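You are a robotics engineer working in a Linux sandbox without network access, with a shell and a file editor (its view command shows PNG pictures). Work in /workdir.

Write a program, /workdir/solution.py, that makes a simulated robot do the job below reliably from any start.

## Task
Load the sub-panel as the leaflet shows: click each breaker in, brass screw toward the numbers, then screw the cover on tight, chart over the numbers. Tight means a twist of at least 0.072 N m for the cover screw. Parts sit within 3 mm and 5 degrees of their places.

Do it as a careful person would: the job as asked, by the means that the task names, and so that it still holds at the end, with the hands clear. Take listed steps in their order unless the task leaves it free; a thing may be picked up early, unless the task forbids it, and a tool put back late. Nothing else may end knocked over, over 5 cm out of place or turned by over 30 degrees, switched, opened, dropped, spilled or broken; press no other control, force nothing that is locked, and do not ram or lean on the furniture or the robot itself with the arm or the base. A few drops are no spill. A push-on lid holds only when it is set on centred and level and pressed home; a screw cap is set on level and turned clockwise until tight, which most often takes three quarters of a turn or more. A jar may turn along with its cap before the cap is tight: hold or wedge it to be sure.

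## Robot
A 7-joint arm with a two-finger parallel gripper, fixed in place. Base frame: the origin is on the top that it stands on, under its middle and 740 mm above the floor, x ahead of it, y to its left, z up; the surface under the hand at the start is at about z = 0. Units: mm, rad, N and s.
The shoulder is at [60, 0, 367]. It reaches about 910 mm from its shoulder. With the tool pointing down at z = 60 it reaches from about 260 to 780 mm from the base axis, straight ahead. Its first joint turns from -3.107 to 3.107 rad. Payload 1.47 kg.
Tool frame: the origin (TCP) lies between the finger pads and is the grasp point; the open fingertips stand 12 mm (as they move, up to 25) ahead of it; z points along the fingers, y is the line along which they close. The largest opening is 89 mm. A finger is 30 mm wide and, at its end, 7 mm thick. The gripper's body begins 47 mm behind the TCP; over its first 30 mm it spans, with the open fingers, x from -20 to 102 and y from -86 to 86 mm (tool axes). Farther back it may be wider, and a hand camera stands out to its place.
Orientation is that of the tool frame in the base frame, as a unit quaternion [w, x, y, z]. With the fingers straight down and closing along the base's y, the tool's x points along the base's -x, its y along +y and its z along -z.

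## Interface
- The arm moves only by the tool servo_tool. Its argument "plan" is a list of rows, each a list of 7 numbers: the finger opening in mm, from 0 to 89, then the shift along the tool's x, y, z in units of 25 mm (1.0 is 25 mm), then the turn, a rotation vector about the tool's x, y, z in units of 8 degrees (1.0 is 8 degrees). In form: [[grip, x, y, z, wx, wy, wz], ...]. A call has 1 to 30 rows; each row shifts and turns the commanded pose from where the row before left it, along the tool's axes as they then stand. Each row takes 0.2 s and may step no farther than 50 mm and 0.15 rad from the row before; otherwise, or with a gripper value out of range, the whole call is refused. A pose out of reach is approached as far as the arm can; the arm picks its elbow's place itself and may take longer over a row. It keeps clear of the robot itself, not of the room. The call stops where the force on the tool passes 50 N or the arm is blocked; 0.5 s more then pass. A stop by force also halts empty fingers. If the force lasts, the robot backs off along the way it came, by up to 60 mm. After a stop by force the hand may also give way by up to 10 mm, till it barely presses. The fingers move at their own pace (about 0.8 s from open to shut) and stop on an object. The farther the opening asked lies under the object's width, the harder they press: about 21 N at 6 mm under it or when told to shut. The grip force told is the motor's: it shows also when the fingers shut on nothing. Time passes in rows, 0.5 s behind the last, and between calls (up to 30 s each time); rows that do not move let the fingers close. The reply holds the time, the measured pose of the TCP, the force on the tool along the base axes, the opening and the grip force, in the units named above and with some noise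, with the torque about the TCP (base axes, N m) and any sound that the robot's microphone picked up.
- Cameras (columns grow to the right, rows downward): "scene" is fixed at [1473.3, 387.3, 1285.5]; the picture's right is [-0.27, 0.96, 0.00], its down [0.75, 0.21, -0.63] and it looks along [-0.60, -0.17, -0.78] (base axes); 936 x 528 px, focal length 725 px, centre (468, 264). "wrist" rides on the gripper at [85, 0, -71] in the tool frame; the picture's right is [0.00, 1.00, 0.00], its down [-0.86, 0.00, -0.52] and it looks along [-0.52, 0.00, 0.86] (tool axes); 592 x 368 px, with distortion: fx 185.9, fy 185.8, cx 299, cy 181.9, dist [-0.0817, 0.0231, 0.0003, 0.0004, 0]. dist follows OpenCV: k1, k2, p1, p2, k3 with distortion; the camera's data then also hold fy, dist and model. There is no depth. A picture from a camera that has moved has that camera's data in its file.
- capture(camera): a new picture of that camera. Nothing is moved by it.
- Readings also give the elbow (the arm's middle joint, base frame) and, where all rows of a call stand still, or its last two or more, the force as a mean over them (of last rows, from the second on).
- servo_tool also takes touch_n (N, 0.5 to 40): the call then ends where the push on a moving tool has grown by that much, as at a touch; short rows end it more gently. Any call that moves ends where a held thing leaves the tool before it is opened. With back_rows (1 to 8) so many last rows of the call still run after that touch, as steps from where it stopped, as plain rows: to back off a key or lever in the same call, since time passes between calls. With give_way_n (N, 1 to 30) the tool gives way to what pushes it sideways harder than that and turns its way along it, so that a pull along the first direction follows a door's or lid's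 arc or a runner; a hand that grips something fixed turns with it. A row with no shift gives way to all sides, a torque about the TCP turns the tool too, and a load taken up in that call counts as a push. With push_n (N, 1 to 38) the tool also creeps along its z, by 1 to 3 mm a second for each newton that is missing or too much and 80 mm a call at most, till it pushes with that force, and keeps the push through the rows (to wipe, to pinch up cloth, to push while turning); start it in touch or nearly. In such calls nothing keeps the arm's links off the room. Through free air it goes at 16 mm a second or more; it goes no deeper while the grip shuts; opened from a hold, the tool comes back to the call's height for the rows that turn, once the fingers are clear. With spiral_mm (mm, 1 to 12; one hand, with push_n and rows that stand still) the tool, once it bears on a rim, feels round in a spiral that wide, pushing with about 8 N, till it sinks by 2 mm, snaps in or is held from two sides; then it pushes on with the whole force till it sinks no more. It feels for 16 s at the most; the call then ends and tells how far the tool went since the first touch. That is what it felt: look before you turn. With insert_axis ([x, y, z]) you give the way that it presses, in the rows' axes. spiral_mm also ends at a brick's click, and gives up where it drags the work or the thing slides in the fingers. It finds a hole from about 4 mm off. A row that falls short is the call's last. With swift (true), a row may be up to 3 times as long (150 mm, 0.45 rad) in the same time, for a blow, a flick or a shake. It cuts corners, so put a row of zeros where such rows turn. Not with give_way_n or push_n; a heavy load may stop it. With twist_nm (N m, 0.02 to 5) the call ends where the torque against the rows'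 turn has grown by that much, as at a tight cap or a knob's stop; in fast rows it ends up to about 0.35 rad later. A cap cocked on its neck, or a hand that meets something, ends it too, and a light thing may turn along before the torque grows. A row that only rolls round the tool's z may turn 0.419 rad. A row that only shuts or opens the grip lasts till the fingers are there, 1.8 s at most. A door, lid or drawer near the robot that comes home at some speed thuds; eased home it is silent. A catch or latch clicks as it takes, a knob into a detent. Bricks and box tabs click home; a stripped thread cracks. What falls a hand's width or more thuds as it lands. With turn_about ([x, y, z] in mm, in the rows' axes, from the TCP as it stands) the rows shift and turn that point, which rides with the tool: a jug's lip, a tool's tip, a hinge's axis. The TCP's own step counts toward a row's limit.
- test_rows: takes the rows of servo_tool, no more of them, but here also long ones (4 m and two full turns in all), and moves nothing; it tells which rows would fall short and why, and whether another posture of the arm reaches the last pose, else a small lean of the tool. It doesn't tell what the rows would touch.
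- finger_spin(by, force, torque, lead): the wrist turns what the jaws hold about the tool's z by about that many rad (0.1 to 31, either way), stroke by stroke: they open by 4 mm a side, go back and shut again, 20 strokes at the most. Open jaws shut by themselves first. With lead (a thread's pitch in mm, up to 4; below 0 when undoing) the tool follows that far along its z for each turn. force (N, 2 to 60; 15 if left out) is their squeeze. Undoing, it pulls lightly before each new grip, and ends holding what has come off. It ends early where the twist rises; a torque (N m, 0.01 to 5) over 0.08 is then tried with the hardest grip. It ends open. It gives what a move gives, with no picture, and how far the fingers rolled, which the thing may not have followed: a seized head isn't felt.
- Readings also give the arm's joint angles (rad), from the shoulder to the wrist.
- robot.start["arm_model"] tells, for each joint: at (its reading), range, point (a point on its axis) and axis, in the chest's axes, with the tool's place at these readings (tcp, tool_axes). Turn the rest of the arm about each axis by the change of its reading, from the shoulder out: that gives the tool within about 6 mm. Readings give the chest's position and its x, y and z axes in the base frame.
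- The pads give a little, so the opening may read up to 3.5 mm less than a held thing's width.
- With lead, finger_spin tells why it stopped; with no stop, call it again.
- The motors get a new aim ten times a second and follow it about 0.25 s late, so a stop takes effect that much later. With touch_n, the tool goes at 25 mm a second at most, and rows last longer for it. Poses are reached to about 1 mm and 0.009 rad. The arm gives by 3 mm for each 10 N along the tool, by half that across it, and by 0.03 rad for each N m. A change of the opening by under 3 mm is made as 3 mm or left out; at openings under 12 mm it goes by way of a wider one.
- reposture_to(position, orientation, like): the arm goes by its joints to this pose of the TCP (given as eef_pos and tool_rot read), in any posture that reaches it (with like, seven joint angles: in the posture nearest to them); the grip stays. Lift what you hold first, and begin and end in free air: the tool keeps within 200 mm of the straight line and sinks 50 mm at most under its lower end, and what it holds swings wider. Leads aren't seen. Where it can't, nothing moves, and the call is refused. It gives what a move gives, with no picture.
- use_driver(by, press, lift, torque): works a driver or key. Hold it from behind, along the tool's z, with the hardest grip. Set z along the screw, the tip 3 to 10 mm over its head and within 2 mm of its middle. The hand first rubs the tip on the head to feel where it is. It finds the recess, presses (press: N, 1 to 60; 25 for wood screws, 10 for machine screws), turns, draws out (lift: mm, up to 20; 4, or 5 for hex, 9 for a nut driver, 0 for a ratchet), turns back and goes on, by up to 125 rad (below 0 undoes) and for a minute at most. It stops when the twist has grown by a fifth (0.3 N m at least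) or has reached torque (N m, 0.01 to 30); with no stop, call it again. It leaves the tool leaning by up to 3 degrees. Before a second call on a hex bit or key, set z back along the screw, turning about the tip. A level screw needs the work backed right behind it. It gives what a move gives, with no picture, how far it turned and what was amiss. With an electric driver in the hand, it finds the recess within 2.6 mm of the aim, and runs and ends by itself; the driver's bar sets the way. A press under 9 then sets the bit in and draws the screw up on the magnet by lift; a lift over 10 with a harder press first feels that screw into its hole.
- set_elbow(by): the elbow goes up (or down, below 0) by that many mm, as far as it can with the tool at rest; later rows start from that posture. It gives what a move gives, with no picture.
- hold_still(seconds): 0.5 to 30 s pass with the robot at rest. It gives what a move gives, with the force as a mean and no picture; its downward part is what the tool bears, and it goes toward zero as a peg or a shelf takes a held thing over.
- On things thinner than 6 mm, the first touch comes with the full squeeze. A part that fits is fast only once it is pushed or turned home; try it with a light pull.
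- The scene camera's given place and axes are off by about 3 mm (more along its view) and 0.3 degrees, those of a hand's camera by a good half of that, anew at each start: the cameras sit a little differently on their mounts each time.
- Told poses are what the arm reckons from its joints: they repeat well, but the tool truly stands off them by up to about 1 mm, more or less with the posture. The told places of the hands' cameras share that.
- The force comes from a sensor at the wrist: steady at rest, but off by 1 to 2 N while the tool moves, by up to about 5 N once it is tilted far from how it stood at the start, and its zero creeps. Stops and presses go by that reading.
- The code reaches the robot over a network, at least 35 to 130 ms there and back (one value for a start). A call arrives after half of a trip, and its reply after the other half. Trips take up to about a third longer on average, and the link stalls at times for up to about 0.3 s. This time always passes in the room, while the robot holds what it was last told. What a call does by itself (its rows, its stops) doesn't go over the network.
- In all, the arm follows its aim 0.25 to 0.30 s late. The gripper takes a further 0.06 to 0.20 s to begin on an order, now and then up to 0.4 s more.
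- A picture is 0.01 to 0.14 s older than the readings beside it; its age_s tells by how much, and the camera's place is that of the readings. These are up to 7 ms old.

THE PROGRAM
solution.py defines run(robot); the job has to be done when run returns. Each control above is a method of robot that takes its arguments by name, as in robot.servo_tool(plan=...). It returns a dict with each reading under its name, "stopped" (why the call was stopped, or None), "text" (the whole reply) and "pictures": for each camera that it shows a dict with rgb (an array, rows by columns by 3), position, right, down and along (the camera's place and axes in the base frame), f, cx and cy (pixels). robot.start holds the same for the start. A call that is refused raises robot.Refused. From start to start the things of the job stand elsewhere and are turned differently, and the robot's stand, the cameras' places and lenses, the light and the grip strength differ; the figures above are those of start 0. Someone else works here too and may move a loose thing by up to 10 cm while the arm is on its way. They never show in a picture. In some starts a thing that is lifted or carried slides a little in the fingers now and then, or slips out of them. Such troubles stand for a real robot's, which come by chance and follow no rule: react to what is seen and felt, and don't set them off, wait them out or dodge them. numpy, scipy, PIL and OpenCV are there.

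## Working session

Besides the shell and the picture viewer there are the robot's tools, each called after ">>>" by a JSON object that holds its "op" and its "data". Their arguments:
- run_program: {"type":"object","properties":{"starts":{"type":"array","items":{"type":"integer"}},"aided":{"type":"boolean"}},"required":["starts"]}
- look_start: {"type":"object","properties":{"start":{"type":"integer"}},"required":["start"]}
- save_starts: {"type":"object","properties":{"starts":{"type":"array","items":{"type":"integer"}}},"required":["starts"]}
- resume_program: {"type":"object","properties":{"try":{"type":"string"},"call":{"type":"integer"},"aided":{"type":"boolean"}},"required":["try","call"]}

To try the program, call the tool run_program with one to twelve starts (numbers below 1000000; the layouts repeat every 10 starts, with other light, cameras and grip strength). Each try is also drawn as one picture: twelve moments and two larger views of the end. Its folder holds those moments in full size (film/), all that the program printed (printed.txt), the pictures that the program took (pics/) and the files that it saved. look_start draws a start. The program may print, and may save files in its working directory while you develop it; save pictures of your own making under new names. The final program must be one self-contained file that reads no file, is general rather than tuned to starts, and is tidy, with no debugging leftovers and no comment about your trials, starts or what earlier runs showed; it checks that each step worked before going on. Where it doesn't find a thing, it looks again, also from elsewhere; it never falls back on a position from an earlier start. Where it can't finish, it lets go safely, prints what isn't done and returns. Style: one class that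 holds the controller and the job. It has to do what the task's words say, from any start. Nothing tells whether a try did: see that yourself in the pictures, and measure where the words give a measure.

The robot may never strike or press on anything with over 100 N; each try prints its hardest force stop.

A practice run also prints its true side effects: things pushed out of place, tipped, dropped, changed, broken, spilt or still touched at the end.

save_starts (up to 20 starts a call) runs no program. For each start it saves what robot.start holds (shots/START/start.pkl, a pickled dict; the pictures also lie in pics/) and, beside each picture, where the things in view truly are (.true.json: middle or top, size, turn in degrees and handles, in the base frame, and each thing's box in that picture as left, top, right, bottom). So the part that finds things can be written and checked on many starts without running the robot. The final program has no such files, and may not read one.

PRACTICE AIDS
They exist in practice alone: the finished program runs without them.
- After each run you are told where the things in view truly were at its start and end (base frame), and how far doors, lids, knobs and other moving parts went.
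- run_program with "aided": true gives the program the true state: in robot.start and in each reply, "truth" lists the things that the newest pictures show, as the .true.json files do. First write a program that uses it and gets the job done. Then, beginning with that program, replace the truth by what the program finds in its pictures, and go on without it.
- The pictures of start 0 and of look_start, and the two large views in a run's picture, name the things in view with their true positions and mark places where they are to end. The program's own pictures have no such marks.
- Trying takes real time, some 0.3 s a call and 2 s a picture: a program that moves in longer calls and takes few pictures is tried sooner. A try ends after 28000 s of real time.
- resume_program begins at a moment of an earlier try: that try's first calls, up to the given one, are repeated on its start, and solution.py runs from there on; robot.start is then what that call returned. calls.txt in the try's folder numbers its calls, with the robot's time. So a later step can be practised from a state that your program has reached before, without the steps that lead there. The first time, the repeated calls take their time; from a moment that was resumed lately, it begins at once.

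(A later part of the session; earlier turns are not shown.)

View /workdir/v/a.png

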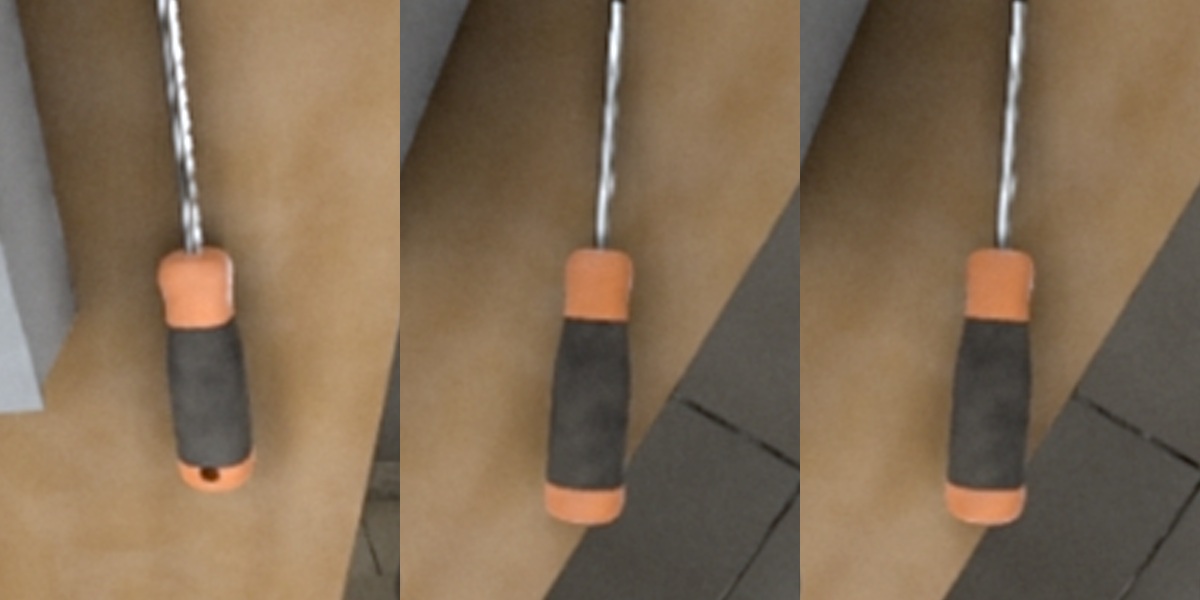

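```bash
cd /workdir/src; wc -l *; cat a_head.py a1_looks.py a2_image.py a3_class.py
```

```text
    59 a1_looks.py
   177 a2_image.py
    44 a3_class.py
   141 a_head.py
   325 b_motion.py
   167 c_sight.py
   274 d_find.py
   115 e_handle.py
   207 f_breakers.py
   143 g_cover.py
   146 h_screws.py
   169 i_driver.py
    81 z_run.py
  2048 total
"""Loads the sub-panel: clicks the breakers in, lays the cover on and screws it tight.

Lengths are in mm and angles in rad. A pose is a 4 x 4 matrix in the base frame; a box is a row
(x0, x1, y0, y1, z0, z1) in the frame of the thing that it belongs to.
"""
from contextlib import suppress
from itertools import product
from types import SimpleNamespace

import cv2
import numpy as np
from scipy.ndimage import gaussian_filter1d
from scipy.spatial.transform import Rotation

X, Y, Z = np.eye(3)
DEG = np.pi / 180

# The robot: its first joint's axis, the camera in the tool frame, and its own stand.
BASE = np.array([60.0, 0, 0])
SHOULDER, WRIST, REACH = np.array([60.0, 0, 367]), np.array([0, 0, -199.0]), 727.0
EYE, GAZE = np.array([85.0, 0, -71]), np.array([-0.34, 0, 0.94])
SENSOR = np.array([0, 0, -140.0])
STAND = [(-137, 140, -132, 218, 68, 102), (-100, 100, -100, 100, 0, 68),
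         (5, 118, -58, 58, 100, 420), (-150, -60, 120, 210, 100, 1200)]

RUN_UP = 45.0
TIGHT = 0.16  # N m; the job asks for 0.072 at least.

# Table frame: x along it, away from the robot. Walls stand behind the robot and the leaflet.
TABLE = (-620, 620, -370, 370, 0, 0)
WALLS = [(-1000, -845, -2000, 2000, 0, 2000), (-1000, 2000, 470, 600, 0, 2000)]

# Panel frame: x from slot 1 to slot 10, the numbers on the -y side, z up from the table.
ORDER = "red yellow yellow blue red blue yellow blue red blue".split()
SLOTS = (np.arange(10) - 4.5) * 25.46
FLOOR, RIM, LUG = 17.0, 66.0, 93.3
PANEL = [(-165, 165, -105, -103, 0, RIM), (-165, 165, 103, 105, 0, RIM),
         (-165, -163, -105, 105, 0, RIM), (163, 165, -105, 105, 0, RIM),
         (-11, 11, -105, -82, 50, RIM), (-11, 11, 82, 105, 50, RIM),
         (-165, 165, -105, 105, 0, 2), (-133, 133, -62, 70, 0, 15),
         (-133, 133, -43, -39, 0, 24), (-133, 133, 39, 43, 0, 24)]

# Breaker frame: as the panel's when seated, from the middle of its foot. Body, head, toggle.
BREAKER = [(-12, 12, -37.5, 37.5, 0, 46), (-12.3, 12.3, -21, 21, 46, 63), (-4.5, 4.5, 2.5, 11.5, 63, 73)]

# Cover frame: as the panel's when screwed on, from the middle of its upper face.
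KNOB = 149.0
COVER = [(-168, 168, -108, -22, -2, 0), (-168, 168, 22, 108, -2, 0), (-168, -127.5, -23, 23, -2, 0),
         (127.5, 168, -23, 23, -2, 0), (-160, -138, -11, 11, 0, 24), (138, 160, -11, 11, 0, 24)]

# Leaflet frame: x along the board's lower edge, y up the leaning board, z out of its face.
LEAFLET = [(-212, 212, 0, 306, -60, 0), (-212, 212, 30, 235, -115, -60), (-212, 212, 60, 165, -170, -115)]

# Screw frame: x toward the tip, from the middle of the head.
SCREW = [(-2, 2, -4.5, 4.5, -4.5, 4.5), (2, 16, -2.5, 2.5, -2.5, 2.5)]

# Driver frame: x toward the tip, from the middle of the handle.
TIP = 159.0
DRIVER = [(-46, 61, -17, 17, -16, 16), (61, TIP, -3, 3, -3, 3)]


def unit(vector):
    return np.asarray(vector, float) / np.linalg.norm(vector, axis=-1, keepdims=True)


def shift(*offset):
    pose = np.eye(4)
    pose[:3, 3] = np.ravel(offset)
    return pose


def turn(rotation_vector):
    pose = np.eye(4)
    pose[:3, :3] = Rotation.from_rotvec(rotation_vector).as_matrix()
    return pose


def flat(position, heading):
    """A pose with z up and x toward the heading."""
    return shift(position) @ turn(Z * heading)


def downward(position, heading, lean=0.0):
    """A tool pose: camera toward the heading, fingers down and leaning toward that side."""
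    return flat(position, heading) @ turn(X * np.pi) @ turn(Y * lean)


def carry(pose, points):
    """Points given in the frame of a pose (or of each of many poses), in the outer frame."""
    points = np.asarray(points, float)
    origin = pose[..., :3, 3] if points.ndim == 1 else pose[..., None, :3, 3]
    return points @ np.swapaxes(pose[..., :3, :3], -1, -2) + origin


def inverse(pose):
    return np.linalg.inv(pose)


def bearing(vector):
    return np.arctan2(np.asarray(vector)[..., 1], np.asarray(vector)[..., 0])


def angle_between(first, second):
    return Rotation.from_matrix(first[:3, :3].T @ second[:3, :3]).magnitude()


def fingertip(opening):
    """How far the fingertips stand ahead of the TCP."""
    return float(np.interp(opening, [0, 8, 20, 30, 45, 60, 75, 89],
                           [24.2, 25, 25.3, 24.9, 23.8, 21.3, 17.2, 12.2]))


def finger_balls(opening):
    """Balls (x, y, z, radius) that fill the finger on the tool's +y side; the blade comes first."""
    y, z = opening / 2, fingertip(opening)
    blade = [(side * (15 - radius), y + radius, z - back, radius)
             for back, radius in ((3.5, 3.5), (13, 4.4), (24, 5.7), (35, 7)) for side in (-1, 0, 1)]
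    links = [(x, y + out, z - back, 9) for out, back in ((11, 46), (25, 61)) for x in (-6, 6)]
    return np.array(blade + links + [(0, 45 + 0.33 * opening, -48 - 0.25 * opening, 12)])


def hand_balls(opening):
    """Balls that fill the whole hand; the first 18 are the ends of the two blades."""
    left = finger_balls(opening)
    right = left * [1, -1, 1, 1]
    body = [(0, -30, -67, 21), (0, 0, -67, 21), (0, 30, -67, 21), (0, -15, -105, 37),
            (0, 15, -105, 37), (0, 0, -140, 44), (92, 0, -82, 19), (68, 0, -106, 9),
            (48, 0, -126, 9), (-42, 0, -106, 19), (-42, 0, -124, 19), (0, 0, -180, 46),
            (0, 0, -215, 46), (0, 0, -247, 50)]
    return np.vstack([left[:9], right[:9], left[9:], right[9:], body])


def box_balls(boxes, radius, pose=np.eye(4)):
    """Balls that roughly fill the boxes of a thing in that pose."""
    balls = []
    for box in np.reshape(boxes, (-1, 3, 2)):
        inset = min(radius, *(box[:, 1] - box[:, 0]) / 2)
        steps = [np.linspace(low + inset, high - inset, int(np.ceil((high - low) / (2 * radius))))
                 for low, high in box]
        balls += [(*carry(pose, point), inset) for point in product(*steps)]
    return np.array(balls)

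# How things look. Parts are painted boxes for edge fits; patterns are for finding (see match).
TINTS = {"black": (-0.4, -0.35, -0.25), "white": (0.33, 0.34, 0.33), "red": (1, -1, 0),
         "yellow": (0.3, 0.7, -1), "blue": (-1, 0, 1), "copper": (1, 0, -0.7),
         "grey": (-1, 0, 1.3), "wood": (1, 0, -1.3)}
MOUNT_PLAY = (2, 2, 2, 0.004, 0.004, 0.004)
ON_TABLE = (20, 20, 0, 0, 0, 0.2)
TABLE_PATTERN = [
    ("wood", 1, 0, [(-615, 615, -365, -320), (-615, 615, 320, 365), (-615, -570, -320, 320), (570, 615, -320, 320)]),
    ("wood", -1, 0, [(-620, 620, -420, -375), (-620, 620, 375, 420), (-670, -625, -370, 370), (625, 670, -370, 370)])]
STABS = [(x - 6.25, x + 6.25, 3.75, 26.35, 15.8, 15.8) for x in SLOTS]
PANEL_PARTS = [("grey", (-165, 165, -105, 105, 0, RIM)), ("white", (-120, 120, 60.4, 68.9, 15.4, 15.4))]
PANEL_PATTERN = [
    ("plain", 1, 17, [(-150, 150, -90, -5), (-150, 150, 35, 90)]),
    ("black", 1, 17, [(-130, 130, -40, 0), (-130, 130, 30, 40)]),
    ("black", -0.5, 17, [(-120, 120, 58, 70)]),
    ("plain", 1, 66, [(-163, 163, -103, -90), (-163, 163, 90, 103), (-163, -150, -90, 90), (150, 163, -90, 90)]),
    ("wood", 1, 66, [(-165, 165, -125, -110), (-165, 165, 110, 125), (-185, -170, -105, 105)])]
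COVER_PARTS = [("grey", (-168, 168, -108, 108, -2, 0)), ("white", (-127.5, 127.5, -81.2, -26.2, 0, 0))]
WINDOW = (-127.5, 127.5, -22, 22, 0, 0)
COVER_PATTERN = [
    ("grey", 2, [(-160, 160, 70, 102), (-160, 160, -102, -45), (-160, 160, 28, 42)]),
    ("grey", -1.5, [(-122, 122, -16, 16)]),
    ("plain", -1, [(-122, 122, -37, -28)]),
    ("wood", 1, [(-165, 165, -130, -115), (-165, 165, 115, 130), (-190, -175, -105, 105), (175, 190, -105, 105)])]
LEAFLET_PATTERN = [("wood", 1, 0, [(-200, 200, -120, -102)])] + [
    (hue, weight, z, [(x0, x1, 0.577 * z - 104, 0.577 * z - 88) for x0, x1 in stretches])
    for z in (15, 120, 245) for hue, weight, stretches in (
        ("grey", 0.5, [(-205, 205)]), ("white", 0.5, [(-205, -150), (150, 205)]),
        ("white", -0.5, [(-260, -218), (218, 260)]))]
DRIVER_PARTS = [("grey", (-32, 33, -15.5, 15.5, 0, 0)), ("copper", (33, 60, -13.5, 13.5, 0, 0)),
                ("grey", (60, 159, -3.1, 3.1, 0, 0))]
DRIVER_PATTERN = [("orange", 1, 18, [(-46, -36, -9, 9)]), ("orange", 1, 16, [(38, 59, -10, 10)]),
                  ("plain", 1, 18, [(-27, 30, -11, 11)]), ("wood", -0.5, 8, [(70, 150, -2, 2)]),
                  ("wood", 0.5, 8, [(70, 150, -16, -8), (70, 150, 8, 16)])]
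BREAKER_PATTERNS = {
    "lying": [("head", 1.5, 25, [(16, 30, -19, 19)]), ("black", 1, 25, [(-30, 12, -35, 35)]),
              ("wood", 0.5, 20, [(-32, 14, -48, -41), (-32, 14, 41, 48), (-43, -36, -37, 37)]),
              ("wood", 0.4, 20, [(19, 32, -38, -26), (19, 32, 26, 38)])],
    "upright": [("head", 1.5, 55, [(-11, 11, -19, 19)]), ("wood", -1, 30, [(-11, 11, -36, 36)]),
                ("black", 0.7, 40, [(-11, 11, -36, -25), (-11, 11, 25, 36)]),
                ("wood", 0.6, 55, [(-34, -20, -37, 37), (20, 34, -37, 37)])],
    "on end": [("head", 1.5, 55, [(17, 30, -11, 11)]), ("black", 1, 72, [(-30, 12, -11, 11)]),
               ("wood", 0.9, 65, [(-32, 32, -30, -17), (-32, 32, 17, 30)])]}
SPECK_PATTERN = [("speck", 2, 4, [(-7, 7, -3, 3)]), ("speck", -1.5, 4, [
    (-20, 20, -17, -10), (-20, 20, 10, 17), (-22, -15, -10, 10), (15, 22, -10, 10)])]
SCREW_PATTERN = [
    ("speck", 1, 4, [(2, 15.5, -2.2, 2.2), (-2, 2, -2.2, 2.2)]),
    ("speck", 0.6, 4, [(-1.8, 1.8, -4.5, -2.5), (-1.8, 1.8, 2.5, 4.5)]),
    ("speck", -1, 4, [(5, 16, -6, -3.2), (5, 16, 3.2, 6)]),
    ("speck", -0.6, 4, [(-6, -3.2, -4, 4), (17, 20, -3, 3), (-2, 2, -9, -6), (-2, 2, 6, 9)])]

# Where the hand goes to see the table: distance from the robot, bearing and lean in degrees.
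NEAR_STATIONS = [(400, -70, 8), (450, -38, 12), (450, -5, 12), (450, 30, 12)]
FAR_STATIONS = [(600, 28, 32), (600, -10, 32)]
LOW_STATIONS = [(340, -95, 5), (380, -60, 10), (380, -25, 10), (380, 10, 10), (380, 42, 10), (530, -35, 20),
                (530, 15, 20)]
MORE_STATIONS = [(560, -30, 20), (330, -90, 0), (330, -50, 0), (330, -15, 0), (330, 20, 0),
                 (520, 15, 15), (580, 45, 30)]


def ramp(values, low, high):
    return np.clip((values - low) / (high - low), 0, 1)


def sample(image, pixels):
    """The image's values at (column, row) places; nought outside it."""
    grid = np.float32(pixels).reshape(-1, pixels.shape[-2], 2)
    values = cv2.remap(image, grid, None, cv2.INTER_LINEAR)
    return values.reshape(pixels.shape[:-1] + image.shape[2:])


def hues(rgb):
    """For each colour that matters, how much each pixel of a balanced picture has it (0 to 1)."""
    logs = np.log(cv2.GaussianBlur(rgb, (0, 0), 0.7) + 0.035)
    first, second = logs[..., 0] - logs[..., 1], logs[..., 1] - logs[..., 2]
    warmth, level = first + second, logs.mean(axis=2)
    red, yellow = ramp(first - second, 0.25, 0.5), ramp(second - first, 0.25, 0.5)
    blue = ramp(-warmth, 0.3, 0.6)
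    orange = ramp(first - 0.35 * second, 0.17, 0.25) * (1 - red)
    plain = 1 - ramp(np.abs(warmth), 0.2, 0.38)
    wood = ramp(warmth, 0.25, 0.42) * (1 - red) * (1 - yellow) * (1 - orange)
    around = cv2.GaussianBlur(np.dstack([warmth * wood, level * wood, wood]), (0, 0), 9) + 1e-6
    duller, darker = (around[..., i] / around[..., 2] - now for i, now in enumerate((warmth, level)))
    return {"red": red, "yellow": yellow, "blue": blue, "orange": orange, "plain": plain, "wood": wood,
            "black": plain * ramp(-level, 0.6, 1.0), "grey": plain * ramp(level, -1.2, -0.8),
            "white": plain * ramp(level, -0.55, -0.1),
            "speck": ramp(np.hypot(2.4 * np.maximum(duller, 0), 1.3 * darker), 0.1, 0.7)}


def corners(boxes):
    return np.array([point for box in np.reshape(boxes, (-1, 3, 2)) for point in product(*box)])


def hidden(eye, points, pose, boxes):
    """Which of the points lie behind the boxes, as seen from the eye."""
    start = carry(inverse(pose), eye)
    rays = carry(inverse(pose), points) - start + 1e-9
    walls = np.reshape(boxes, (-1, 1, 3, 2)) + [0.3, -0.3]
    shares = (walls - start[:, None]) / rays[..., None]
    enter, leave = shares.min(axis=3).max(axis=2), shares.max(axis=3).min(axis=2)
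    return ((enter < leave) & (leave < 1) & (leave > 0)).any(axis=0)


def outline(parts, eye, spacing):
    """Points on the outlines of painted boxes, with the ways along and inward, and the tint."""
    rows = [np.zeros((0, 12))]
    for paint, box in parts:
        box = np.reshape(box, (3, 2)).astype(float)
        facing = np.column_stack([eye < box[:, 0], eye > box[:, 1]])
        for axis, i, j in product(range(3), range(2), range(2)):
            second, third = (axis + 1) % 3, (axis + 2) % 3
            low, high = box[axis] + [2, -2]
            if high > low and facing[second, i] != facing[third, j]:
                points = np.zeros((int((high - low) / spacing) + 2, 3))
                points[:, axis] = np.linspace(low, high, len(points))
                points[:, second], points[:, third] = box[second, i], box[third, j]
                rest = np.tile([*np.eye(3)[axis], *TINTS[paint]], (len(points), 1))
                rows.append(np.hstack([points, unit(box.mean(axis=1) - points), rest]))
    return np.hsplit(np.vstack(rows), 4)


def nudge(frame, change):
    """The motion that shifts along and turns about the axes of a frame."""
    return frame @ shift(change[:3]) @ turn(change[3:]) @ inverse(frame)


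# A breaker's frame in that of its pattern, for each way that it can rest; the leaflet's likewise.
RESTS = {"lying": shift(-32, 0, 12.2) @ turn(Y * np.pi / 2), "upright": np.eye(4),
         "on end": shift(-32, 0, 37.5) @ turn(Y * np.pi / 2) @ turn(Z * np.pi / 2)}
SCREW_REST, DRIVER_REST = shift(0, 0, 4.4) @ turn(Y * 9.5 * DEG), shift(0, 0, 15) @ turn(Y * 4 * DEG)
BOARD = shift(0, -96, 0) @ turn(X * np.pi / 3)
BREAKER_CORNERS = corners(BREAKER)
NEAR_EDGES = np.array([[(a, b) for a in range(8) for b in range(a) if a ^ b in (1, 2, 4) and far not in (a, b)]
                       for far in range(8)])


def grip_pose(point, toward, closing):
    """A tool pose at a point, with the fingers toward one way and closing along another."""
    pose = shift(point)
    pose[:3, :3] = np.transpose([np.cross(closing, toward), closing, toward])
    return pose


def breaker_grips():
    """Ways to hold a breaker, in its frame; the first two are those that seat it.

    By the head's ends, the fingers keep off the table, the shoulders and a seated neighbour.
    """
    grips = []
    for angle, side, way in product(np.array([0, 20, 30, 40, 50, 60, 75, 90, 105, 120]) * DEG, (1, -1), (1, -1)):
        toward = -np.array([side * np.sin(angle), 0, np.cos(angle)])
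        past = 25 * max(-np.cos(angle) / max(np.sin(angle), 0.1), 0)
        tips = np.array([side * (15 * abs(np.cos(angle)) - 11), 0, 48 + 15 * np.sin(angle) + past])
        grips.append(SimpleNamespace(pose=grip_pose(tips - 23.8 * toward, toward, way * Y),
                                     opening=56, width=42, cost=angle / 3))
    for angle, side, way in product(np.array([35, 55, 90, 110, 130, 145]) * DEG, (1, -1), (1, -1)):
        toward = -np.array([side * np.sin(angle), 0, np.cos(angle)])
        tips = np.array([side * (15 * abs(np.cos(angle)) - 8), 0, 23 - 6 * np.cos(angle)])
        grips.append(SimpleNamespace(pose=grip_pose(tips - 17.2 * toward, toward, way * Y),
                                     opening=86, width=75, cost=0.8))
    for angle, way in product(np.array([-145, -120, -90, -55, -35, 0, 35, 55, 90, 120, 145, 180]) * DEG, (1, -1)):
        toward = -np.array([0, np.sin(angle), np.cos(angle)])
        grips.append(SimpleNamespace(pose=grip_pose([0, 15 * np.sin(angle), 42 if abs(angle) < 1.6 else 10], toward, way * X),
                                     opening=42, width=25, cost=0.5))
    for angle, end, side, way in product(np.array([0, 30]) * DEG, *[(1, -1)] * 3):
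        toward = -np.array([side * np.cos(angle), end * np.sin(angle), 0])
        tips = np.array([side * (15 * np.sin(angle) - 8.5), end * (23.5 + 15 * np.cos(angle)), 23.25])
        grips.append(SimpleNamespace(pose=grip_pose(tips - 23.5 * toward, toward, way * Z),
                                     opening=60, width=46.5, cost=1.5 + angle))
    return grips


def strip_grips():
    """Ways to lift the cover, in its frame: by the two edges of a strip beside the window."""
    grips = []
    for side, x, lean, way in product((1, -1), (0, -25, 25), np.arange(-30, 31, 10) * DEG, (1, -1)):
        toward = np.array([np.sin(lean), 0, -np.cos(lean)])
        tips = np.array([x, 65 * side, 15 * abs(np.sin(lean)) - 11.5])
        grips.append(SimpleNamespace(pose=grip_pose(tips - 12.2 * toward, toward, way * Y), opening=89,
                                     width=86, cost=abs(x) / 50 + 2 * abs(lean)))
    return grips


def knob_grips():
    """Ways to hold a knob of the cover, which serve to slide it but not to lift it."""
    grips = []
    for end, heading, lean in product((1, -1), np.arange(18) * 20 * DEG, np.arange(6) * 12 * DEG):
        tips = flat([end * KNOB, 0, 4], heading) @ downward(np.sin(lean) * np.array([12, 0, 15]), 0, lean)
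        grips.append(SimpleNamespace(pose=tips @ shift(-25.2 * Z), opening=42, width=22, cost=2 * lean))
    return grips


def screw_grips():
    """Ways to pinch a lying screw, in its frame; the first leaves the shank free to go in a hole."""
    rows = [(np.array([-10, 0, 0.0]), -Z, Y, 9, 0)]
    for (middle, closing, width), lean, way in product(((0, Y, 9), (7, X, 18.5)), np.arange(-3, 4) * 18 * DEG, (1, -1)):
        along = np.cross(closing, Z)
        toward, edge = along * np.sin(lean) - Z * np.cos(lean), along * np.cos(lean) + Z * np.sin(lean)
        corner = middle * X - along * 4 * np.sign(lean) * np.cos(2 * lean)
        rows.append((corner + 15 * np.sign(lean) * edge, toward, way * closing, width, width / 9 + abs(lean)))
    return [SimpleNamespace(pose=inverse(SCREW_REST) @ grip_pose(tips + 2.5 * Z - 25.2 * toward, toward, closing),
                            opening=width + 13, width=width, cost=cost)
            for tips, toward, closing, width, cost in rows]


def driver_grips():
    """Ways to take the lying driver from behind, in its frame."""
    grips = []
    for lean, x in product(np.array([60, 52, 44]) * DEG, (29, 22)):
        toward = X * np.sin(lean) - Z * np.cos(lean)
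        pose = grip_pose(np.array([x, 0, 1.5 + 15 * np.sin(lean)]) - 24.7 * toward, toward, -Y)
        grips.append(SimpleNamespace(pose=inverse(DRIVER_REST) @ pose, opening=48, width=33.5,
                                     cost=8 * (60 * DEG - lean) + (29 - x) / 14))
    return grips


def shift_grips():
    """Ways to pinch the driver's handle or shaft from above, leaning away from what stands by."""
    grips = []
    for (x, width), roll, pitch, way in product(((8, 33.5), (82, 6.4)), np.arange(-3, 4) * 7 * DEG,
                                                np.arange(-2, 3) * 15 * DEG, (1, -1)):
        frame = shift(carry(DRIVER_REST, x * X)) @ turn(X * roll) @ turn(Y * pitch)
        depth = (frame[2, 3] - 1.5 - (width / 2 + 12) * abs(frame[2, 1]) - 15 * abs(frame[2, 0])) / frame[2, 2]
        pose = frame @ grip_pose((25 - min(depth, 10)) * Z, -Z, way * Y)
        grips.append(SimpleNamespace(pose=inverse(DRIVER_REST) @ pose, opening=width + 11, width=width,
                                     cost=x / 60 + 3 * abs(roll) + 2 * abs(pitch)))
    return grips


GRIPS, STRIP_GRIPS, KNOB_GRIPS = breaker_grips(), strip_grips(), knob_grips()
SCREW_GRIPS, DRIVER_GRIPS, SHIFT_GRIPS = screw_grips(), driver_grips(), shift_grips()

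# Offsets at which a hole or a recess is felt for, the nearest first.
PROBES = sorted((np.array([i + j / 2, j * 0.866, 0]) for i, j in product(range(-3, 4), repeat=2)),
                key=np.linalg.norm)[:37]


class Setback(Exception):
    """A step did not work."""


class Unreachable(Setback):
    """The arm has no way to a pose."""


class SubPanelJob:
    """The controller and the job."""

    def __init__(self, robot):
        self.robot = robot
        start = robot.start
        model = start["arm_model"]
        chest = shift(start["chest position"])
        chest[:3, :3] = np.transpose(start["chest axes"])
        tool = shift(model["tcp"])
        tool[:3, :3] = Rotation.from_matrix(np.transpose(model["tool_axes"])).as_matrix()
        self.home = SimpleNamespace(
            joints=np.array(model["at"]), points=carry(chest, model["point"]),
            axes=unit(np.array(model["axis"]) @ chest[:3, :3].T), tool=chest @ tool)
        self.limits = np.array(model["range"]) + [0.1, -0.1]
        self.limits[1, 0] = -0.4
        self.unsure = []
        self.note(start)
        self.aim = self.pose.copy()
        self.grip = float(start["opening"])
        self.held = None
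        self.load = np.zeros((0, 4))
        self.mount = np.eye(4)
        self.whites = []
        self.panel = self.cover = self.leaflet = self.driver = self.table = None
        self.breakers = []
        self.walls = []
        self.filled = 0
        self.specks = []
        self.driver_places = []
        self.tries = 0
        self.shunned = []
        self.doubted = []
        self.random = np.random.default_rng(0)
```

```bash
cd /workdir/src; cat b_motion.py c_sight.py
```

```text
    # ------------------------------------------------------------------ kinematics and clearance

    def forward(self, joints):
        """Tool poses, joint points and joint axes for many postures."""
        count = len(joints)
        rotation, offset = np.tile(np.eye(3), (count, 1, 1)), np.zeros((count, 3))
        points, axes = np.zeros((count, 7, 3)), np.zeros((count, 7, 3))
        change = (joints - self.home.joints)[:, :, None, None]
        for i, (point, axis) in enumerate(zip(self.home.points, self.home.axes)):
            points[:, i], axes[:, i] = rotation @ point + offset, rotation @ axis
            cross = np.cross(np.eye(3), axis)
            rotation = rotation @ (np.eye(3) + np.sin(change[:, i]) * cross
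                                   + (1 - np.cos(change[:, i])) * (cross @ cross))
            offset = points[:, i] - rotation @ point
        moved = np.tile(np.eye(4), (count, 1, 1))
        moved[:, :3, :3], moved[:, :3, 3] = rotation, offset
        return moved @ self.home.tool, points, axes

    def solve(self, poses, seeds, wrap=False, loose=False):
        """Postures near the seeds that reach the poses with the elbow high, and which ones do.

        With loose, the tool may lean a little where the wrist would else have to whirl.
        """
        weights = np.repeat([1 / 300, 0.15 if loose else 1], 3)
        joints = np.array(seeds, float)
        miss = np.ones(len(joints))
        todo = np.arange(len(joints))
        for _ in range(45):
            tool, points, axes = self.forward(joints[todo])
            slant = poses[todo, :3, :3] @ np.swapaxes(tool[:, :3, :3], 1, 2)
            error = weights * np.hstack([poses[todo, :3, 3] - tool[:, :3, 3],
                                         Rotation.from_matrix(slant).as_rotvec()])
            miss[todo] = np.linalg.norm(error, axis=1)
            effect = weights * np.concatenate([np.cross(axes, tool[:, None, :3, 3] - points), axes], 2)
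            pull = (effect @ error[..., None])[..., 0] - 1e-3 * loose * (joints - seeds)[todo]
            pull[:, 2] -= 2e-4 * joints[todo, 2]
            pinned = ((joints[todo] <= self.limits[:, 0]) & (pull < 0)
                      | (joints[todo] >= self.limits[:, 1]) & (pull > 0))
            damping = (2e-4 + 1e-3 * loose + 0.02 * miss[todo, None] ** 2 + 1e3 * pinned) + 2e-4 * np.eye(7)[2]
            normal = effect @ np.swapaxes(effect, 1, 2) + damping[..., None] * np.eye(7)
            step = np.linalg.solve(normal, pull[..., None])[..., 0]
            size = np.abs(step).max(axis=1)
            moved = joints[todo] + step * np.minimum(1, 0.5 / (size + 1e-9))[:, None]
            if wrap:
                moved[:, 6] = (moved[:, 6] + np.pi) % (2 * np.pi) - np.pi
            joints[todo] = np.clip(moved, *self.limits.T)
            todo = todo[size > 2e-3]
            if not len(todo):
                break
        return joints, miss < (0.03 if loose else 3e-3)

    def strain(self, joints):
        """How awkward postures are: elbow aside, wrist flipped or straight, a joint near its stop."""
        room = np.minimum(joints - self.limits[:, 0], self.limits[:, 1] - joints)
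        straight = np.exp(-(joints[:, 5] / 0.3) ** 2) * (0.4 + np.abs(joints[:, 4]))
        return (1.5 * np.abs(joints[:, 2]) + 0.5 * np.clip(np.abs(joints[:, 4]) - 1.6, 0, None)
                + straight + 3 * np.clip(0.25 - room, 0, None).sum(axis=1))

    def postures(self, poses, near=None):
        """The best posture for each pose and its cost, which is infinite where there is none."""
        poses = np.reshape(poses, (-1, 4, 4))
        weight = 0.15 if near is None and not self.held else 0.4
        near = self.joints if near is None else near
        wrists = [(0, 1.0), (1.5, 1.1), (-1.5, 1.1), (0, -0.6), (2.8, 0.6), (-2.8, 0.6)]
        goals = np.repeat(poses, len(wrists), axis=0)
        seeds = np.tile([(0, 0.5, 0, 1.9, roll, bend, 0) for roll, bend in wrists], (len(poses), 1))
        seeds[:, 0] = bearing(carry(goals, -247 * Z) - BASE)
        left = np.swapaxes(self.forward(seeds)[0], 1, 2)[:, :3, :3] @ goals[:, :3, :3]
        seeds[:, 6] = np.arctan2(left[:, 1, 0] - left[:, 0, 1], left[:, 0, 0] + left[:, 1, 1])
        joints, reached = self.solve(goals, seeds, wrap=True)
        cost = self.strain(joints) + weight * np.abs(joints - near).sum(axis=1)
        cost[~reached | (self.arm_room(joints) < 5)] = np.inf
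        best = np.arange(len(poses)) * len(wrists) + cost.reshape(len(poses), -1).argmin(axis=1)
        return joints[best], cost[best]

    def obstacles(self, without=()):
        """Everything known to stand in the room, as (pose, boxes)."""
        things = [self.panel, self.leaflet, self.cover, self.driver, *self.breakers]
        return [(np.eye(4), [box]) for box in STAND] + [
            (thing.pose, thing.boxes) for thing in things
            if thing and not any(thing is other for other in (self.held, *without))]

    def distance(self, points, without=()):
        """How far the points are from the nearest obstacle, the table aside."""
        least = np.full(points.shape[:-1], np.inf)
        for pose, boxes in self.obstacles(without) + self.walls:
            local = (points - pose[:3, 3]) @ pose[:3, :3]
            for box in np.reshape(boxes, (-1, 3, 2)):
                outside = np.maximum(np.maximum(box[:, 0] - local, local - box[:, 1]), 0)
                least = np.minimum(least, np.einsum("...i,...i", outside, outside))
        return np.sqrt(least)

    def hand_room(self, poses, opening, without=(), load=None):
        """The least gap round the hand and its load. Only blades and load may near the table."""
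        hand = hand_balls(opening)
        balls = hand if load is None else np.vstack([hand, load])
        centres = carry(np.reshape(poses, (-1, 4, 4)), balls[:, :3])
        gaps = self.distance(centres, without) - balls[:, 3]
        above = centres[:, 18:len(hand), 2] - hand[18:, 3]
        return np.minimum(gaps.min(axis=1), above.min(axis=1))

    def arm_room(self, joints):
        """The least gap round the wrist and the forearm."""
        _, points, axes = self.forward(joints)
        back, across, radii = np.transpose([(0, 0, 58), (0, -28, 54), (0, 28, 54), (70, 0, 50),
                                            (140, 0, 46), (210, 0, 46), (280, 0, 50)])
        centres = points[:, 4, None] - back[:, None] * axes[:, 4, None] + across[:, None] * axes[:, 5, None]
        gaps = np.minimum(self.distance(centres), centres[..., 2]) - radii
        return gaps.min(axis=1)

    # ------------------------------------------------------------------------------------ motion

    def note(self, reply):
        self.reply = reply
        self.pose = shift(reply["eef_pos"])
        self.pose[:3, :3] = Rotation.from_quat(np.roll(reply["tool_rot"], -1)).as_matrix()
        self.joints = np.array(reply["joint angles"], float)
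        self.opening = float(reply["opening"])
        return self.listen(reply)

    def listen(self, reply):
        """A breaker pops as it comes loose; which one it was cannot be heard."""
        if "pop" in str(reply.get("heard")):
            self.unsure = list(SLOTS)
        return reply

    def rows(self, start, goal, step, swing):
        """Even rows along the straight way from one pose to another."""
        way = goal[:3, 3] - start[:3, 3]
        spin = Rotation.from_matrix(start[:3, :3].T @ goal[:3, :3]).as_rotvec()
        count = int(np.ceil(max(np.linalg.norm(way) / step, np.linalg.norm(spin) / swing, 1)))
        return [[self.grip, *(way @ (start @ turn(spin * i / count))[:3, :3] / count / 25).tolist(),
                 *(spin / count / (8 * DEG)).tolist()] for i in range(count)]

    def move(self, *goals, step=40.0, swing=0.13, touch=None):
        """Goes straight through the goals. With touch, tells whether a touch ended the move."""
        start, plan = self.aim, []
        for before, goal in zip((start, *goals), goals):
            plan += self.rows(before, goal, step, swing)
        options = {"touch_n": touch} if touch else {}
        for first in range(0, len(plan), 30):
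            reply = self.note(self.robot.servo_tool(plan=plan[first:first + 30], **options))
            if reply["stopped"]:
                self.aim = self.pose.copy()
                if touch and "as much as was asked" in reply["stopped"]:
                    return True
                raise Setback(f"the arm was stopped: {reply['stopped']}")
        self.aim = goals[-1].copy()
        if np.linalg.norm(self.pose[:3, 3] - self.aim[:3, 3]) > 3:
            self.rest()
            if np.linalg.norm(self.pose[:3, 3] - self.aim[:3, 3]) > 8:
                self.aim = self.pose.copy()
                raise Unreachable("the arm fell short")
        return False

    def settle(self, goal, within=0.45, step=40.0):
        """Moves to the goal and takes out what the readings show to be left, short of pushing aside."""
        free = np.array(self.reply["ft_force"][:2])
        self.move(goal, step=step)
        for _ in range(4):
            there = np.linalg.norm(self.pose[:3, 3] - goal[:3, 3]) < within and angle_between(self.pose, goal) < 0.007
            if there or np.linalg.norm(self.reply["ft_force"][:2] - free) > 1.2:
                break
            self.aim = self.pose.copy()
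            self.move(goal)

    def draw_back(self, far=RUN_UP, touch=None):
        """Draws the hand back along the fingers, or straight up where the arm cannot do that."""
        with suppress(Unreachable):
            if not self.move(self.aim @ shift(-far * Z), step=15, touch=touch):
                return
        self.move(shift(far * Z) @ self.aim, step=15, touch=touch)

    def rest(self, seconds=0.5):
        """Stands still; gives the mean force on the tool."""
        return np.array(self.note(self.robot.hold_still(seconds=seconds))["mean force"])

        self.grip = float(opening)
        self.note(self.robot.servo_tool(plan=[[self.grip, 0, 0, 0, 0, 0, 0]]))

    def press(self, force, axis=Z, rows=4, **options):
        """Pushes along an axis of the tool with that force."""
        reply = self.note(self.robot.servo_tool(
            plan=[[self.grip, 0, 0, 0, 0, 0, 0]] * rows, push_n=float(force),
            insert_axis=unit(axis).tolist(), **options))
        self.aim = self.pose.copy()
        if not reply["stopped"]:
            self.aim = self.pose @ shift(unit(axis) * 0.3 * force)
        return reply

    def plumb(self):
        """The way, in the tool's axes, to push straight down: the arm gives outward under load."""
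        return unit(-Z - 0.5 * unit((self.pose[:3, 3] - BASE) * [1, 1, 0])) @ self.pose[:3, :3]

    def sweep(self, start, goal, count=2):
        """Postures along the straight way in joint space."""
        return np.linspace(start, goal, max(int(np.abs(goal - start).max() / 0.05) + 2, count))

    def low_route(self, goal, joints, without):
        """Postures along a way that keeps the load low and over the table; None if there is none."""
        middle = self.load[:, :3].mean(axis=0)
        start, end = carry(self.pose, middle), carry(goal, middle)
        seeds = self.sweep(self.joints, joints, int(np.linalg.norm(end - start) / 12) + 2)
        shares, rises, ways = np.linspace(0, 1, len(seeds)), np.arange(0, 300, 10.0), []
        for bulge in (0, -50, 50, -110, 110):
            line = start + np.outer(shares, end - start) + np.outer(
                np.sin(np.pi * shares) * bulge, unit(np.cross(Z, end - start + 1e-6 * X)))
            tools = self.forward(seeds)[0]
            tools[:, :3, 3] += line - carry(tools, middle)
            raised = np.array([shift(Z * rise) @ tools for rise in rises])
            balls = np.vstack([hand_balls(self.opening), self.load])
            room = np.minimum(self.hand_room(raised, self.opening, without, self.load).reshape(len(rises), -1),
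                              (carry(raised, balls[:, :3])[..., 2] - balls[:, 3]).min(axis=2))
            need = rises[np.logical_and.accumulate(room[::-1] > 13)[::-1].argmax(axis=0)]
            need[room[-1] <= 13] = rises[-1]
            steps = np.abs(np.arange(len(need)) - np.arange(len(need))[:, None])
            rise = (need - 9 * np.maximum(steps - 1, 0)).max(axis=1)
            tools[:, 2, 3] += rise
            way, reached = self.solve(tools, seeds, loose=True)
            shafts = all(room[rises <= rise[end], end].min() >= min(room[0, end] - 1.5, 2.5) for end in (0, -1))
            if (reached.all() and shafts and np.abs(np.diff(way, axis=0)).max() < 0.3
                    and self.arm_room(way).min() > 5
                    and self.hand_room(self.forward(way)[0], self.opening, without, self.load).min() > 6):
                edge = np.maximum(190 - self.inland(line), 30)
                ways.append((np.mean((line[:, 2] + rise) * edge) * (1 + abs(bulge) / 400), rise[0], way, rise[-1]))
        return min(ways, key=lambda row: row[0])[1:] if ways else None

    def route(self, goal, joints, without):
        """Heights to rise by before and to sink by after a free swing to the goal, and its ends."""
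        rises = np.array([0.0, 40, 80, 130, 190, 260, 340])
        ends = []
        for pose, seed in ((self.pose, self.joints), (goal, joints)):
            raised = np.array([shift(Z * rise) @ pose for rise in rises])
            found, reached = self.solve(raised, np.tile(seed, (len(rises), 1)))
            found[0], reached[0] = seed, True
            for room in (self.hand_room(raised, self.grip, without, self.load), self.arm_room(found)):
                reached &= np.logical_and.accumulate(room >= min(room[0] - 1, 2.5))
            ends.append(list(zip(rises[reached], found[reached])))
        pairs = sorted(product(*ends), key=lambda pair: pair[0][0] + pair[1][0])
        for gap, ((rise, first), (sink, last)) in product((18, 9), pairs):
            way = self.sweep(first, last)
            tools = self.forward(way)[0]
            lowest = carry(tools, np.vstack([hand_balls(self.grip), self.load])[:, :3])[..., 2].min()
            if (lowest > 20 and self.hand_room(tools, self.grip, without, self.load).min() > gap
                    and self.arm_room(way).min() > 5):
                return rise, way, sink
        raise Unreachable("no free way there")

    def travel(self, goal, joints=None, without=()):
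        """Takes the hand to a pose in free air, over whatever stands in between."""
        if joints is None:
            (joints,), (cost,) = self.postures(goal)
            if not np.isfinite(cost):
                raise Unreachable("a pose is out of reach")
        for _ in range(3):
            low = self.held and self.low_route(goal, joints, without)
            rise, way, sink = low or self.route(goal, joints, without)
            if rise:
                self.move(shift(Z * rise) @ self.aim, step=15 if self.held else 40)
            if np.abs(self.joints - way[0]).max() < 0.25 or low:
                break
        if self.held: self.log("carry", bool(low), rise, len(way), sink, np.abs(way[:, 5]).min(), self.forward(way)[0][:, 2, 3].max())
        tools = self.forward(way)[0]
        tools[-1] = shift(Z * sink) @ goal
        if low and np.abs(way[:, 5]).min() > 0.3:
            self.move(*tools[(len(tools) - 1) % 2::2])
        else:
            self.hop(way, tools)
        if sink:
            self.move(goal, step=15 if self.held else 40)

    def keeps_to(self, joints, tools):
        """Whether a swing by the joints to that posture takes the hand through these poses."""
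        swung = carry(self.forward(self.sweep(self.joints, joints, len(tools)))[0], [0 * Z, EYE]).reshape(-1, 6)
        places = carry(tools, [0 * Z, EYE]).reshape(-1, 6)
        shares = np.linspace(0, len(places) - 1, len(swung))
        places = np.transpose([np.interp(shares, np.arange(len(places)), column) for column in places.T])
        return (np.abs(places - swung).max() < 8
                and np.abs(places - np.linspace(places[0], places[-1], len(places)))[:, :3].max() < 45)

    def swing_to(self, pose, joints):
        """Goes to a pose by the joints; tells whether the robot agreed to."""
        try:
            reply = self.note(self.robot.reposture_to(
                position=pose[:3, 3].tolist(), like=joints.tolist(),
                orientation=np.roll(Rotation.from_matrix(pose[:3, :3]).as_quat(), 1).tolist()))
        except self.robot.Refused:
            return False
        self.aim = self.pose.copy() if reply["stopped"] else pose
        if reply["stopped"]:
            raise Setback(f"the arm was stopped: {reply['stopped']}")
        return True

    def hop(self, way, tools):
        """Follows the postures by the joints, in as few swings as keep to the tool's way.

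        A swing may miss a posture whose wrist is bent far back, so those are reached by rows.
        """
        at, last = 0, len(way) - 1
        while at < last:
            ends = [end for end in range(last, at, -1) if way[end, 5] > -0.6]
            end = next((end for end in ends if self.keeps_to(way[end], tools[at:end + 1])), None)
            if not (end and self.swing_to(tools[end], way[end])):
                if ends: self.log("no hop", at, end, len(way), self.joints - way[at])
                end = end or (min(at + 4, last) if ends else last)
                self.move(*tools[end:at:-2][::-1])
            at = end

    def jitter(self, count):
        """Costs by chance, so that a step that failed is not tried the same way again."""
        return self.random.random(count) * min(self.tries, 3) * 0.7

    def travel_best(self, poses, costs):
        """Travels to the one of the poses that costs least, its posture counted in."""
        order = np.argsort(costs)[:min(np.isfinite(costs).sum(), 90)]
        if len(order):
            joints, strain = self.postures(poses[order])
            for k in np.argsort(costs[order] + strain)[:min(np.isfinite(strain).sum(), 6)]:
                try:
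                    self.travel(poses[order[k]], joints[k])
                    return order[k]
                except Unreachable:
                    pass
        raise Unreachable("no pose for this is within reach")

    # ------------------------------------------------------------------------------------- sight

    def snap(self):
        """Takes a picture with the hand's camera."""
        self.rest()
        return self.develop(self.listen(self.robot.capture(camera="wrist"))["pictures"]["wrist"])

    def develop(self, picture):
        """A view: the picture balanced on the white gripper, its camera, and where the hand is not."""
        rgb = np.float32(picture["rgb"])
        white = np.median(rgb[-18:, 240:360].reshape(-1, 3), axis=0)
        if white.max() < 240 or not self.whites:
            self.whites.append(white / white.mean())
        rgb /= np.float32(np.median(self.whites, axis=0))
        camera = shift(picture["position"])
        camera[:3, :3] = Rotation.from_matrix(
            np.transpose([picture["right"], picture["down"], picture["along"]])).as_matrix()
        view = SimpleNamespace(
            camera=camera, tool=self.pose.copy(), free=np.ones(rgb.shape[:2], np.float32),
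            focal=np.array([picture["f"], picture.get("fy", picture["f"])]),
            centre=np.array([picture["cx"], picture["cy"]]), lens=picture.get("dist", [0] * 5))
        view.free[:2] = view.free[305:] = view.free[:, :2] = view.free[:, -2:] = 0
        finger = finger_balls(self.opening)
        for side, balls in product((1, -1), (finger[:12], finger[12:16], finger[14:])):
            reach = np.array(list(product((-1, 1), repeat=3))) * (balls[:, None, 3:] + 1.5)
            self.blot(view, carry(view.tool, (balls[:, None, :3] + reach).reshape(-1, 3) * [1, side, 1]))
        view.rgb = rgb / np.float32(white.mean())
        view.hues = hues(view.rgb)
        return view

    def blot(self, view, points, mask=None):
        """Clears the mask of a view within the hull of the points."""
        pixels = self.project(view, points)
        hull = cv2.convexHull(np.int32(pixels[np.abs(pixels).max(axis=1) < 9000]))
        if hull is not None:
            cv2.fillConvexPoly(view.free if mask is None else mask, hull, 0)

    def project(self, view, points, mount=None):
        """Where points show in a view; those behind the camera land far outside."""
        camera = view.camera @ (self.mount if mount is None else mount)
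        local = (points - camera[:3, 3]) @ camera[:3, :3]
        plane = local[..., :2] / np.maximum(local[..., 2:], 1e-3)
        inner = plane / np.maximum(np.sqrt((plane ** 2).sum(axis=-1, keepdims=True)) / 3, 1)
        square = (inner ** 2).sum(axis=-1, keepdims=True)
        k1, k2, p1, p2, k3 = view.lens
        bent = (plane * (1 + square * (k1 + square * (k2 + square * k3))
                         + 2 * (inner @ [p2, p1])[..., None]) + square * [p2, p1])
        return np.clip(bent * view.focal + view.centre, -1e4, 1e4)

    def eye(self, view):
        return (view.camera @ self.mount)[:3, 3]

    def edges(self, view, pose, parts, screens, reach):
        """Outline points of the parts, where their edges truly show, the normals and the weights."""
        eye = self.eye(view)
        spacing = max(np.linalg.norm(eye - pose[:3, 3]) / 60, 2.5)
        local, inward, along, tints = outline(parts, carry(inverse(pose), eye), spacing)
        points = carry(pose, local)
        pixels = self.project(view, points)
        seen = sample(view.free, pixels) > 0.99
        for screen in screens:
            seen[seen] = ~hidden(eye, points[seen], *screen)
        if seen.sum() < 3:
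            return np.zeros((0, 3)), np.zeros((0, 2)), np.zeros((0, 2)), np.zeros(0)
        local, pixels, tints = local[seen], pixels[seen], tints[seen]
        tangents = unit(self.project(view, carry(pose, local + along[seen])) - pixels)
        normals = tangents[:, ::-1] * [1, -1]
        inside = self.project(view, carry(pose, local + inward[seen])) - pixels
        normals *= np.where((normals * inside).sum(axis=1, keepdims=True) > 0, -1, 1)
        steps = np.arange(-reach - 2, reach + 2.1, 0.5)
        lines = pixels[:, None] + steps[:, None] * normals[:, None]
        colours = sum(sample(view.rgb, lines + side * tangents[:, None]) for side in (-1, 0, 1)) / 3
        fall = -gaussian_filter1d(np.einsum("ijk,ik->ij", colours, tints), 1.4, order=1)
        liking = fall * sample(view.free, lines) * np.exp(-(steps / (1.3 * reach)) ** 2)
        peaks = (fall[:, 1:-1] >= fall[:, :-2]) & (fall[:, 1:-1] >= fall[:, 2:])
        best = (liking[:, 1:-1] * peaks).argmax(axis=1) + 1
        before, at, after = (fall[np.arange(len(best)), best + k] for k in (-1, 0, 1))
        fine = np.clip((before - after) / np.minimum(before - 2 * at + after, -1e-9) / 2, -1, 1)
        found = pixels + (steps[best] + 0.5 * fine)[:, None] * normals
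        return local, found, normals, ramp(at / colours.mean(axis=(1, 2)), 0.01, 0.05)

    def fit(self, views, thing, parts, play, frame=None, reach=8, calibrate=False):
        """Fits a thing's pose to its edges in the views; gives the share of its outline that agrees.

        play tells how far it may be off along and about the axes of the frame. With calibrate,
        the camera's place on the hand is fitted too.
        """
        frame = shift(thing.pose[:3, 3]) if frame is None else frame
        start, mount = thing.pose, self.mount
        spread = np.array([*play, *(MOUNT_PLAY if calibrate else [0] * 6)], float)
        loose = np.eye(12)[spread > 0] * spread
        values = np.zeros(len(loose))
        others = self.obstacles(without=[thing])

        def misses(guess, marks):
            change = guess @ loose
            pose, seat = nudge(frame, change[:6]) @ start, mount @ nudge(np.eye(4), change[6:])
            return np.concatenate([((self.project(view, carry(pose, local), seat) - found) * normals).sum(1)
                                   for view, (local, found, normals, _) in zip(views, marks)]), pose, seat

        for width in (reach, reach, 0.6 * reach, 0.4 * reach, 2.5, 2, 2):
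            screens = others + [(thing.pose, thing.boxes)]
            marks = [self.edges(view, thing.pose, parts, screens, max(width, 2)) for view in views]
            clarity = np.concatenate([mark[3] for mark in marks])
            miss = misses(values, marks)[0]
            if clarity.sum() < 8:
                return 0.0
            slopes = np.column_stack([(misses(values + 1e-3 * step, marks)[0] - miss) / 1e-3
                                      for step in np.eye(len(values))])
            for scale in (width / 2, width / 3, width / 4):
                weights = clarity / (1 + (miss / scale) ** 2) ** 2
                step = -np.linalg.solve(slopes.T * weights @ slopes + np.eye(len(values)),
                                        slopes.T * weights @ miss + values)
                values, miss = values + step, miss + slopes @ step
            _, thing.pose, self.mount = misses(values, marks)
        return float(np.mean(clarity * (np.abs(miss) < 1)))

    def layer(self, views, masks, names, points):
        """Hues at the points as the views show them together, and how well each point is seen."""
        sums, total = np.zeros((*points.shape[:2], len(names)), np.float32), 1e-6
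        for view, mask in zip(views, masks):
            pixels, rays = self.project(view, points), self.eye(view) - points
            squares = (rays ** 2).sum(axis=2)
            weight = sample(mask, pixels) * np.float32(rays[..., 2] ** 2 * 1e5 / squares ** 2)
            for i, name in enumerate(names):
                sums[..., i] += weight * sample(view.hues[name], pixels)
            total = total + weight
        return sums / total[..., None], ramp(total, 0, 0.05)

    def match(self, views, pattern, centre, radius, cell, count=1, apart=40, masks=None):
        """The best places for a pattern within a square, each as (score from 0 to 1, pose).

        A pattern is a list of (hue, weight, height, rectangles); a weight below 0 forbids the hue.
        """
        span = max(np.hypot(*np.abs(np.reshape(shapes, (-1, 2, 2))).max(axis=(0, 2)))
                   for *_, shapes in pattern)
        size, edge = int((radius + span) / cell) + 1, int(span / cell) + 1
        line = np.arange(-size, size + 1) * cell
        ground = np.dstack([*np.meshgrid(line + centre[0], line + centre[1]), np.zeros((len(line),) * 2)])
        masks = [view.free for view in views] if masks is None else masks
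        maps = {}
        for height in {row[2] for row in pattern}:
            names = list({row[0] for row in pattern if row[2] == height})
            shown, known = self.layer(views, masks, names, ground + Z * height)
            maps.update({(name, height): (shown[..., i] - 0.5) * known for i, name in enumerate(names)})
        across = np.arange(-edge, edge + 1) * cell
        headings = np.linspace(0, 2 * np.pi, int(3.5 * span / cell), endpoint=False)
        best, choice = np.full((2 * (size - edge) + 1,) * 2, -1.0), 0
        total = sum(abs(row[1]) for row in pattern)
        for heading in headings:
            x = np.cos(heading) * across + np.sin(heading) * across[:, None]
            y = np.cos(heading) * across[:, None] - np.sin(heading) * across
            kernels = dict.fromkeys(maps, 0)
            for name, weight, height, shapes in pattern:
                area = sum(ramp(np.minimum(np.minimum(x - x0, x1 - x), np.minimum(y - y0, y1 - y)),
                                -cell / 2, cell / 2) for x0, x1, y0, y1 in shapes)
                kernels[name, height] = kernels[name, height] + area * (weight / total / area.sum())
            score = 0.5 + sum(cv2.matchTemplate(np.float32(maps[key]), np.float32(kernel), cv2.TM_CCORR)
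                              for key, kernel in kernels.items())
            choice, best = np.where(score > best, heading, choice), np.maximum(best, score)
        ground, found = ground[edge:-edge, edge:-edge], []
        for _ in range(count):
            peak = np.unravel_index(best.argmax(), best.shape)
            found.append((float(best[peak]), flat(ground[peak], choice[peak])))
            best[np.linalg.norm(ground - ground[peak], axis=2) < apart] = 0
        return found
```

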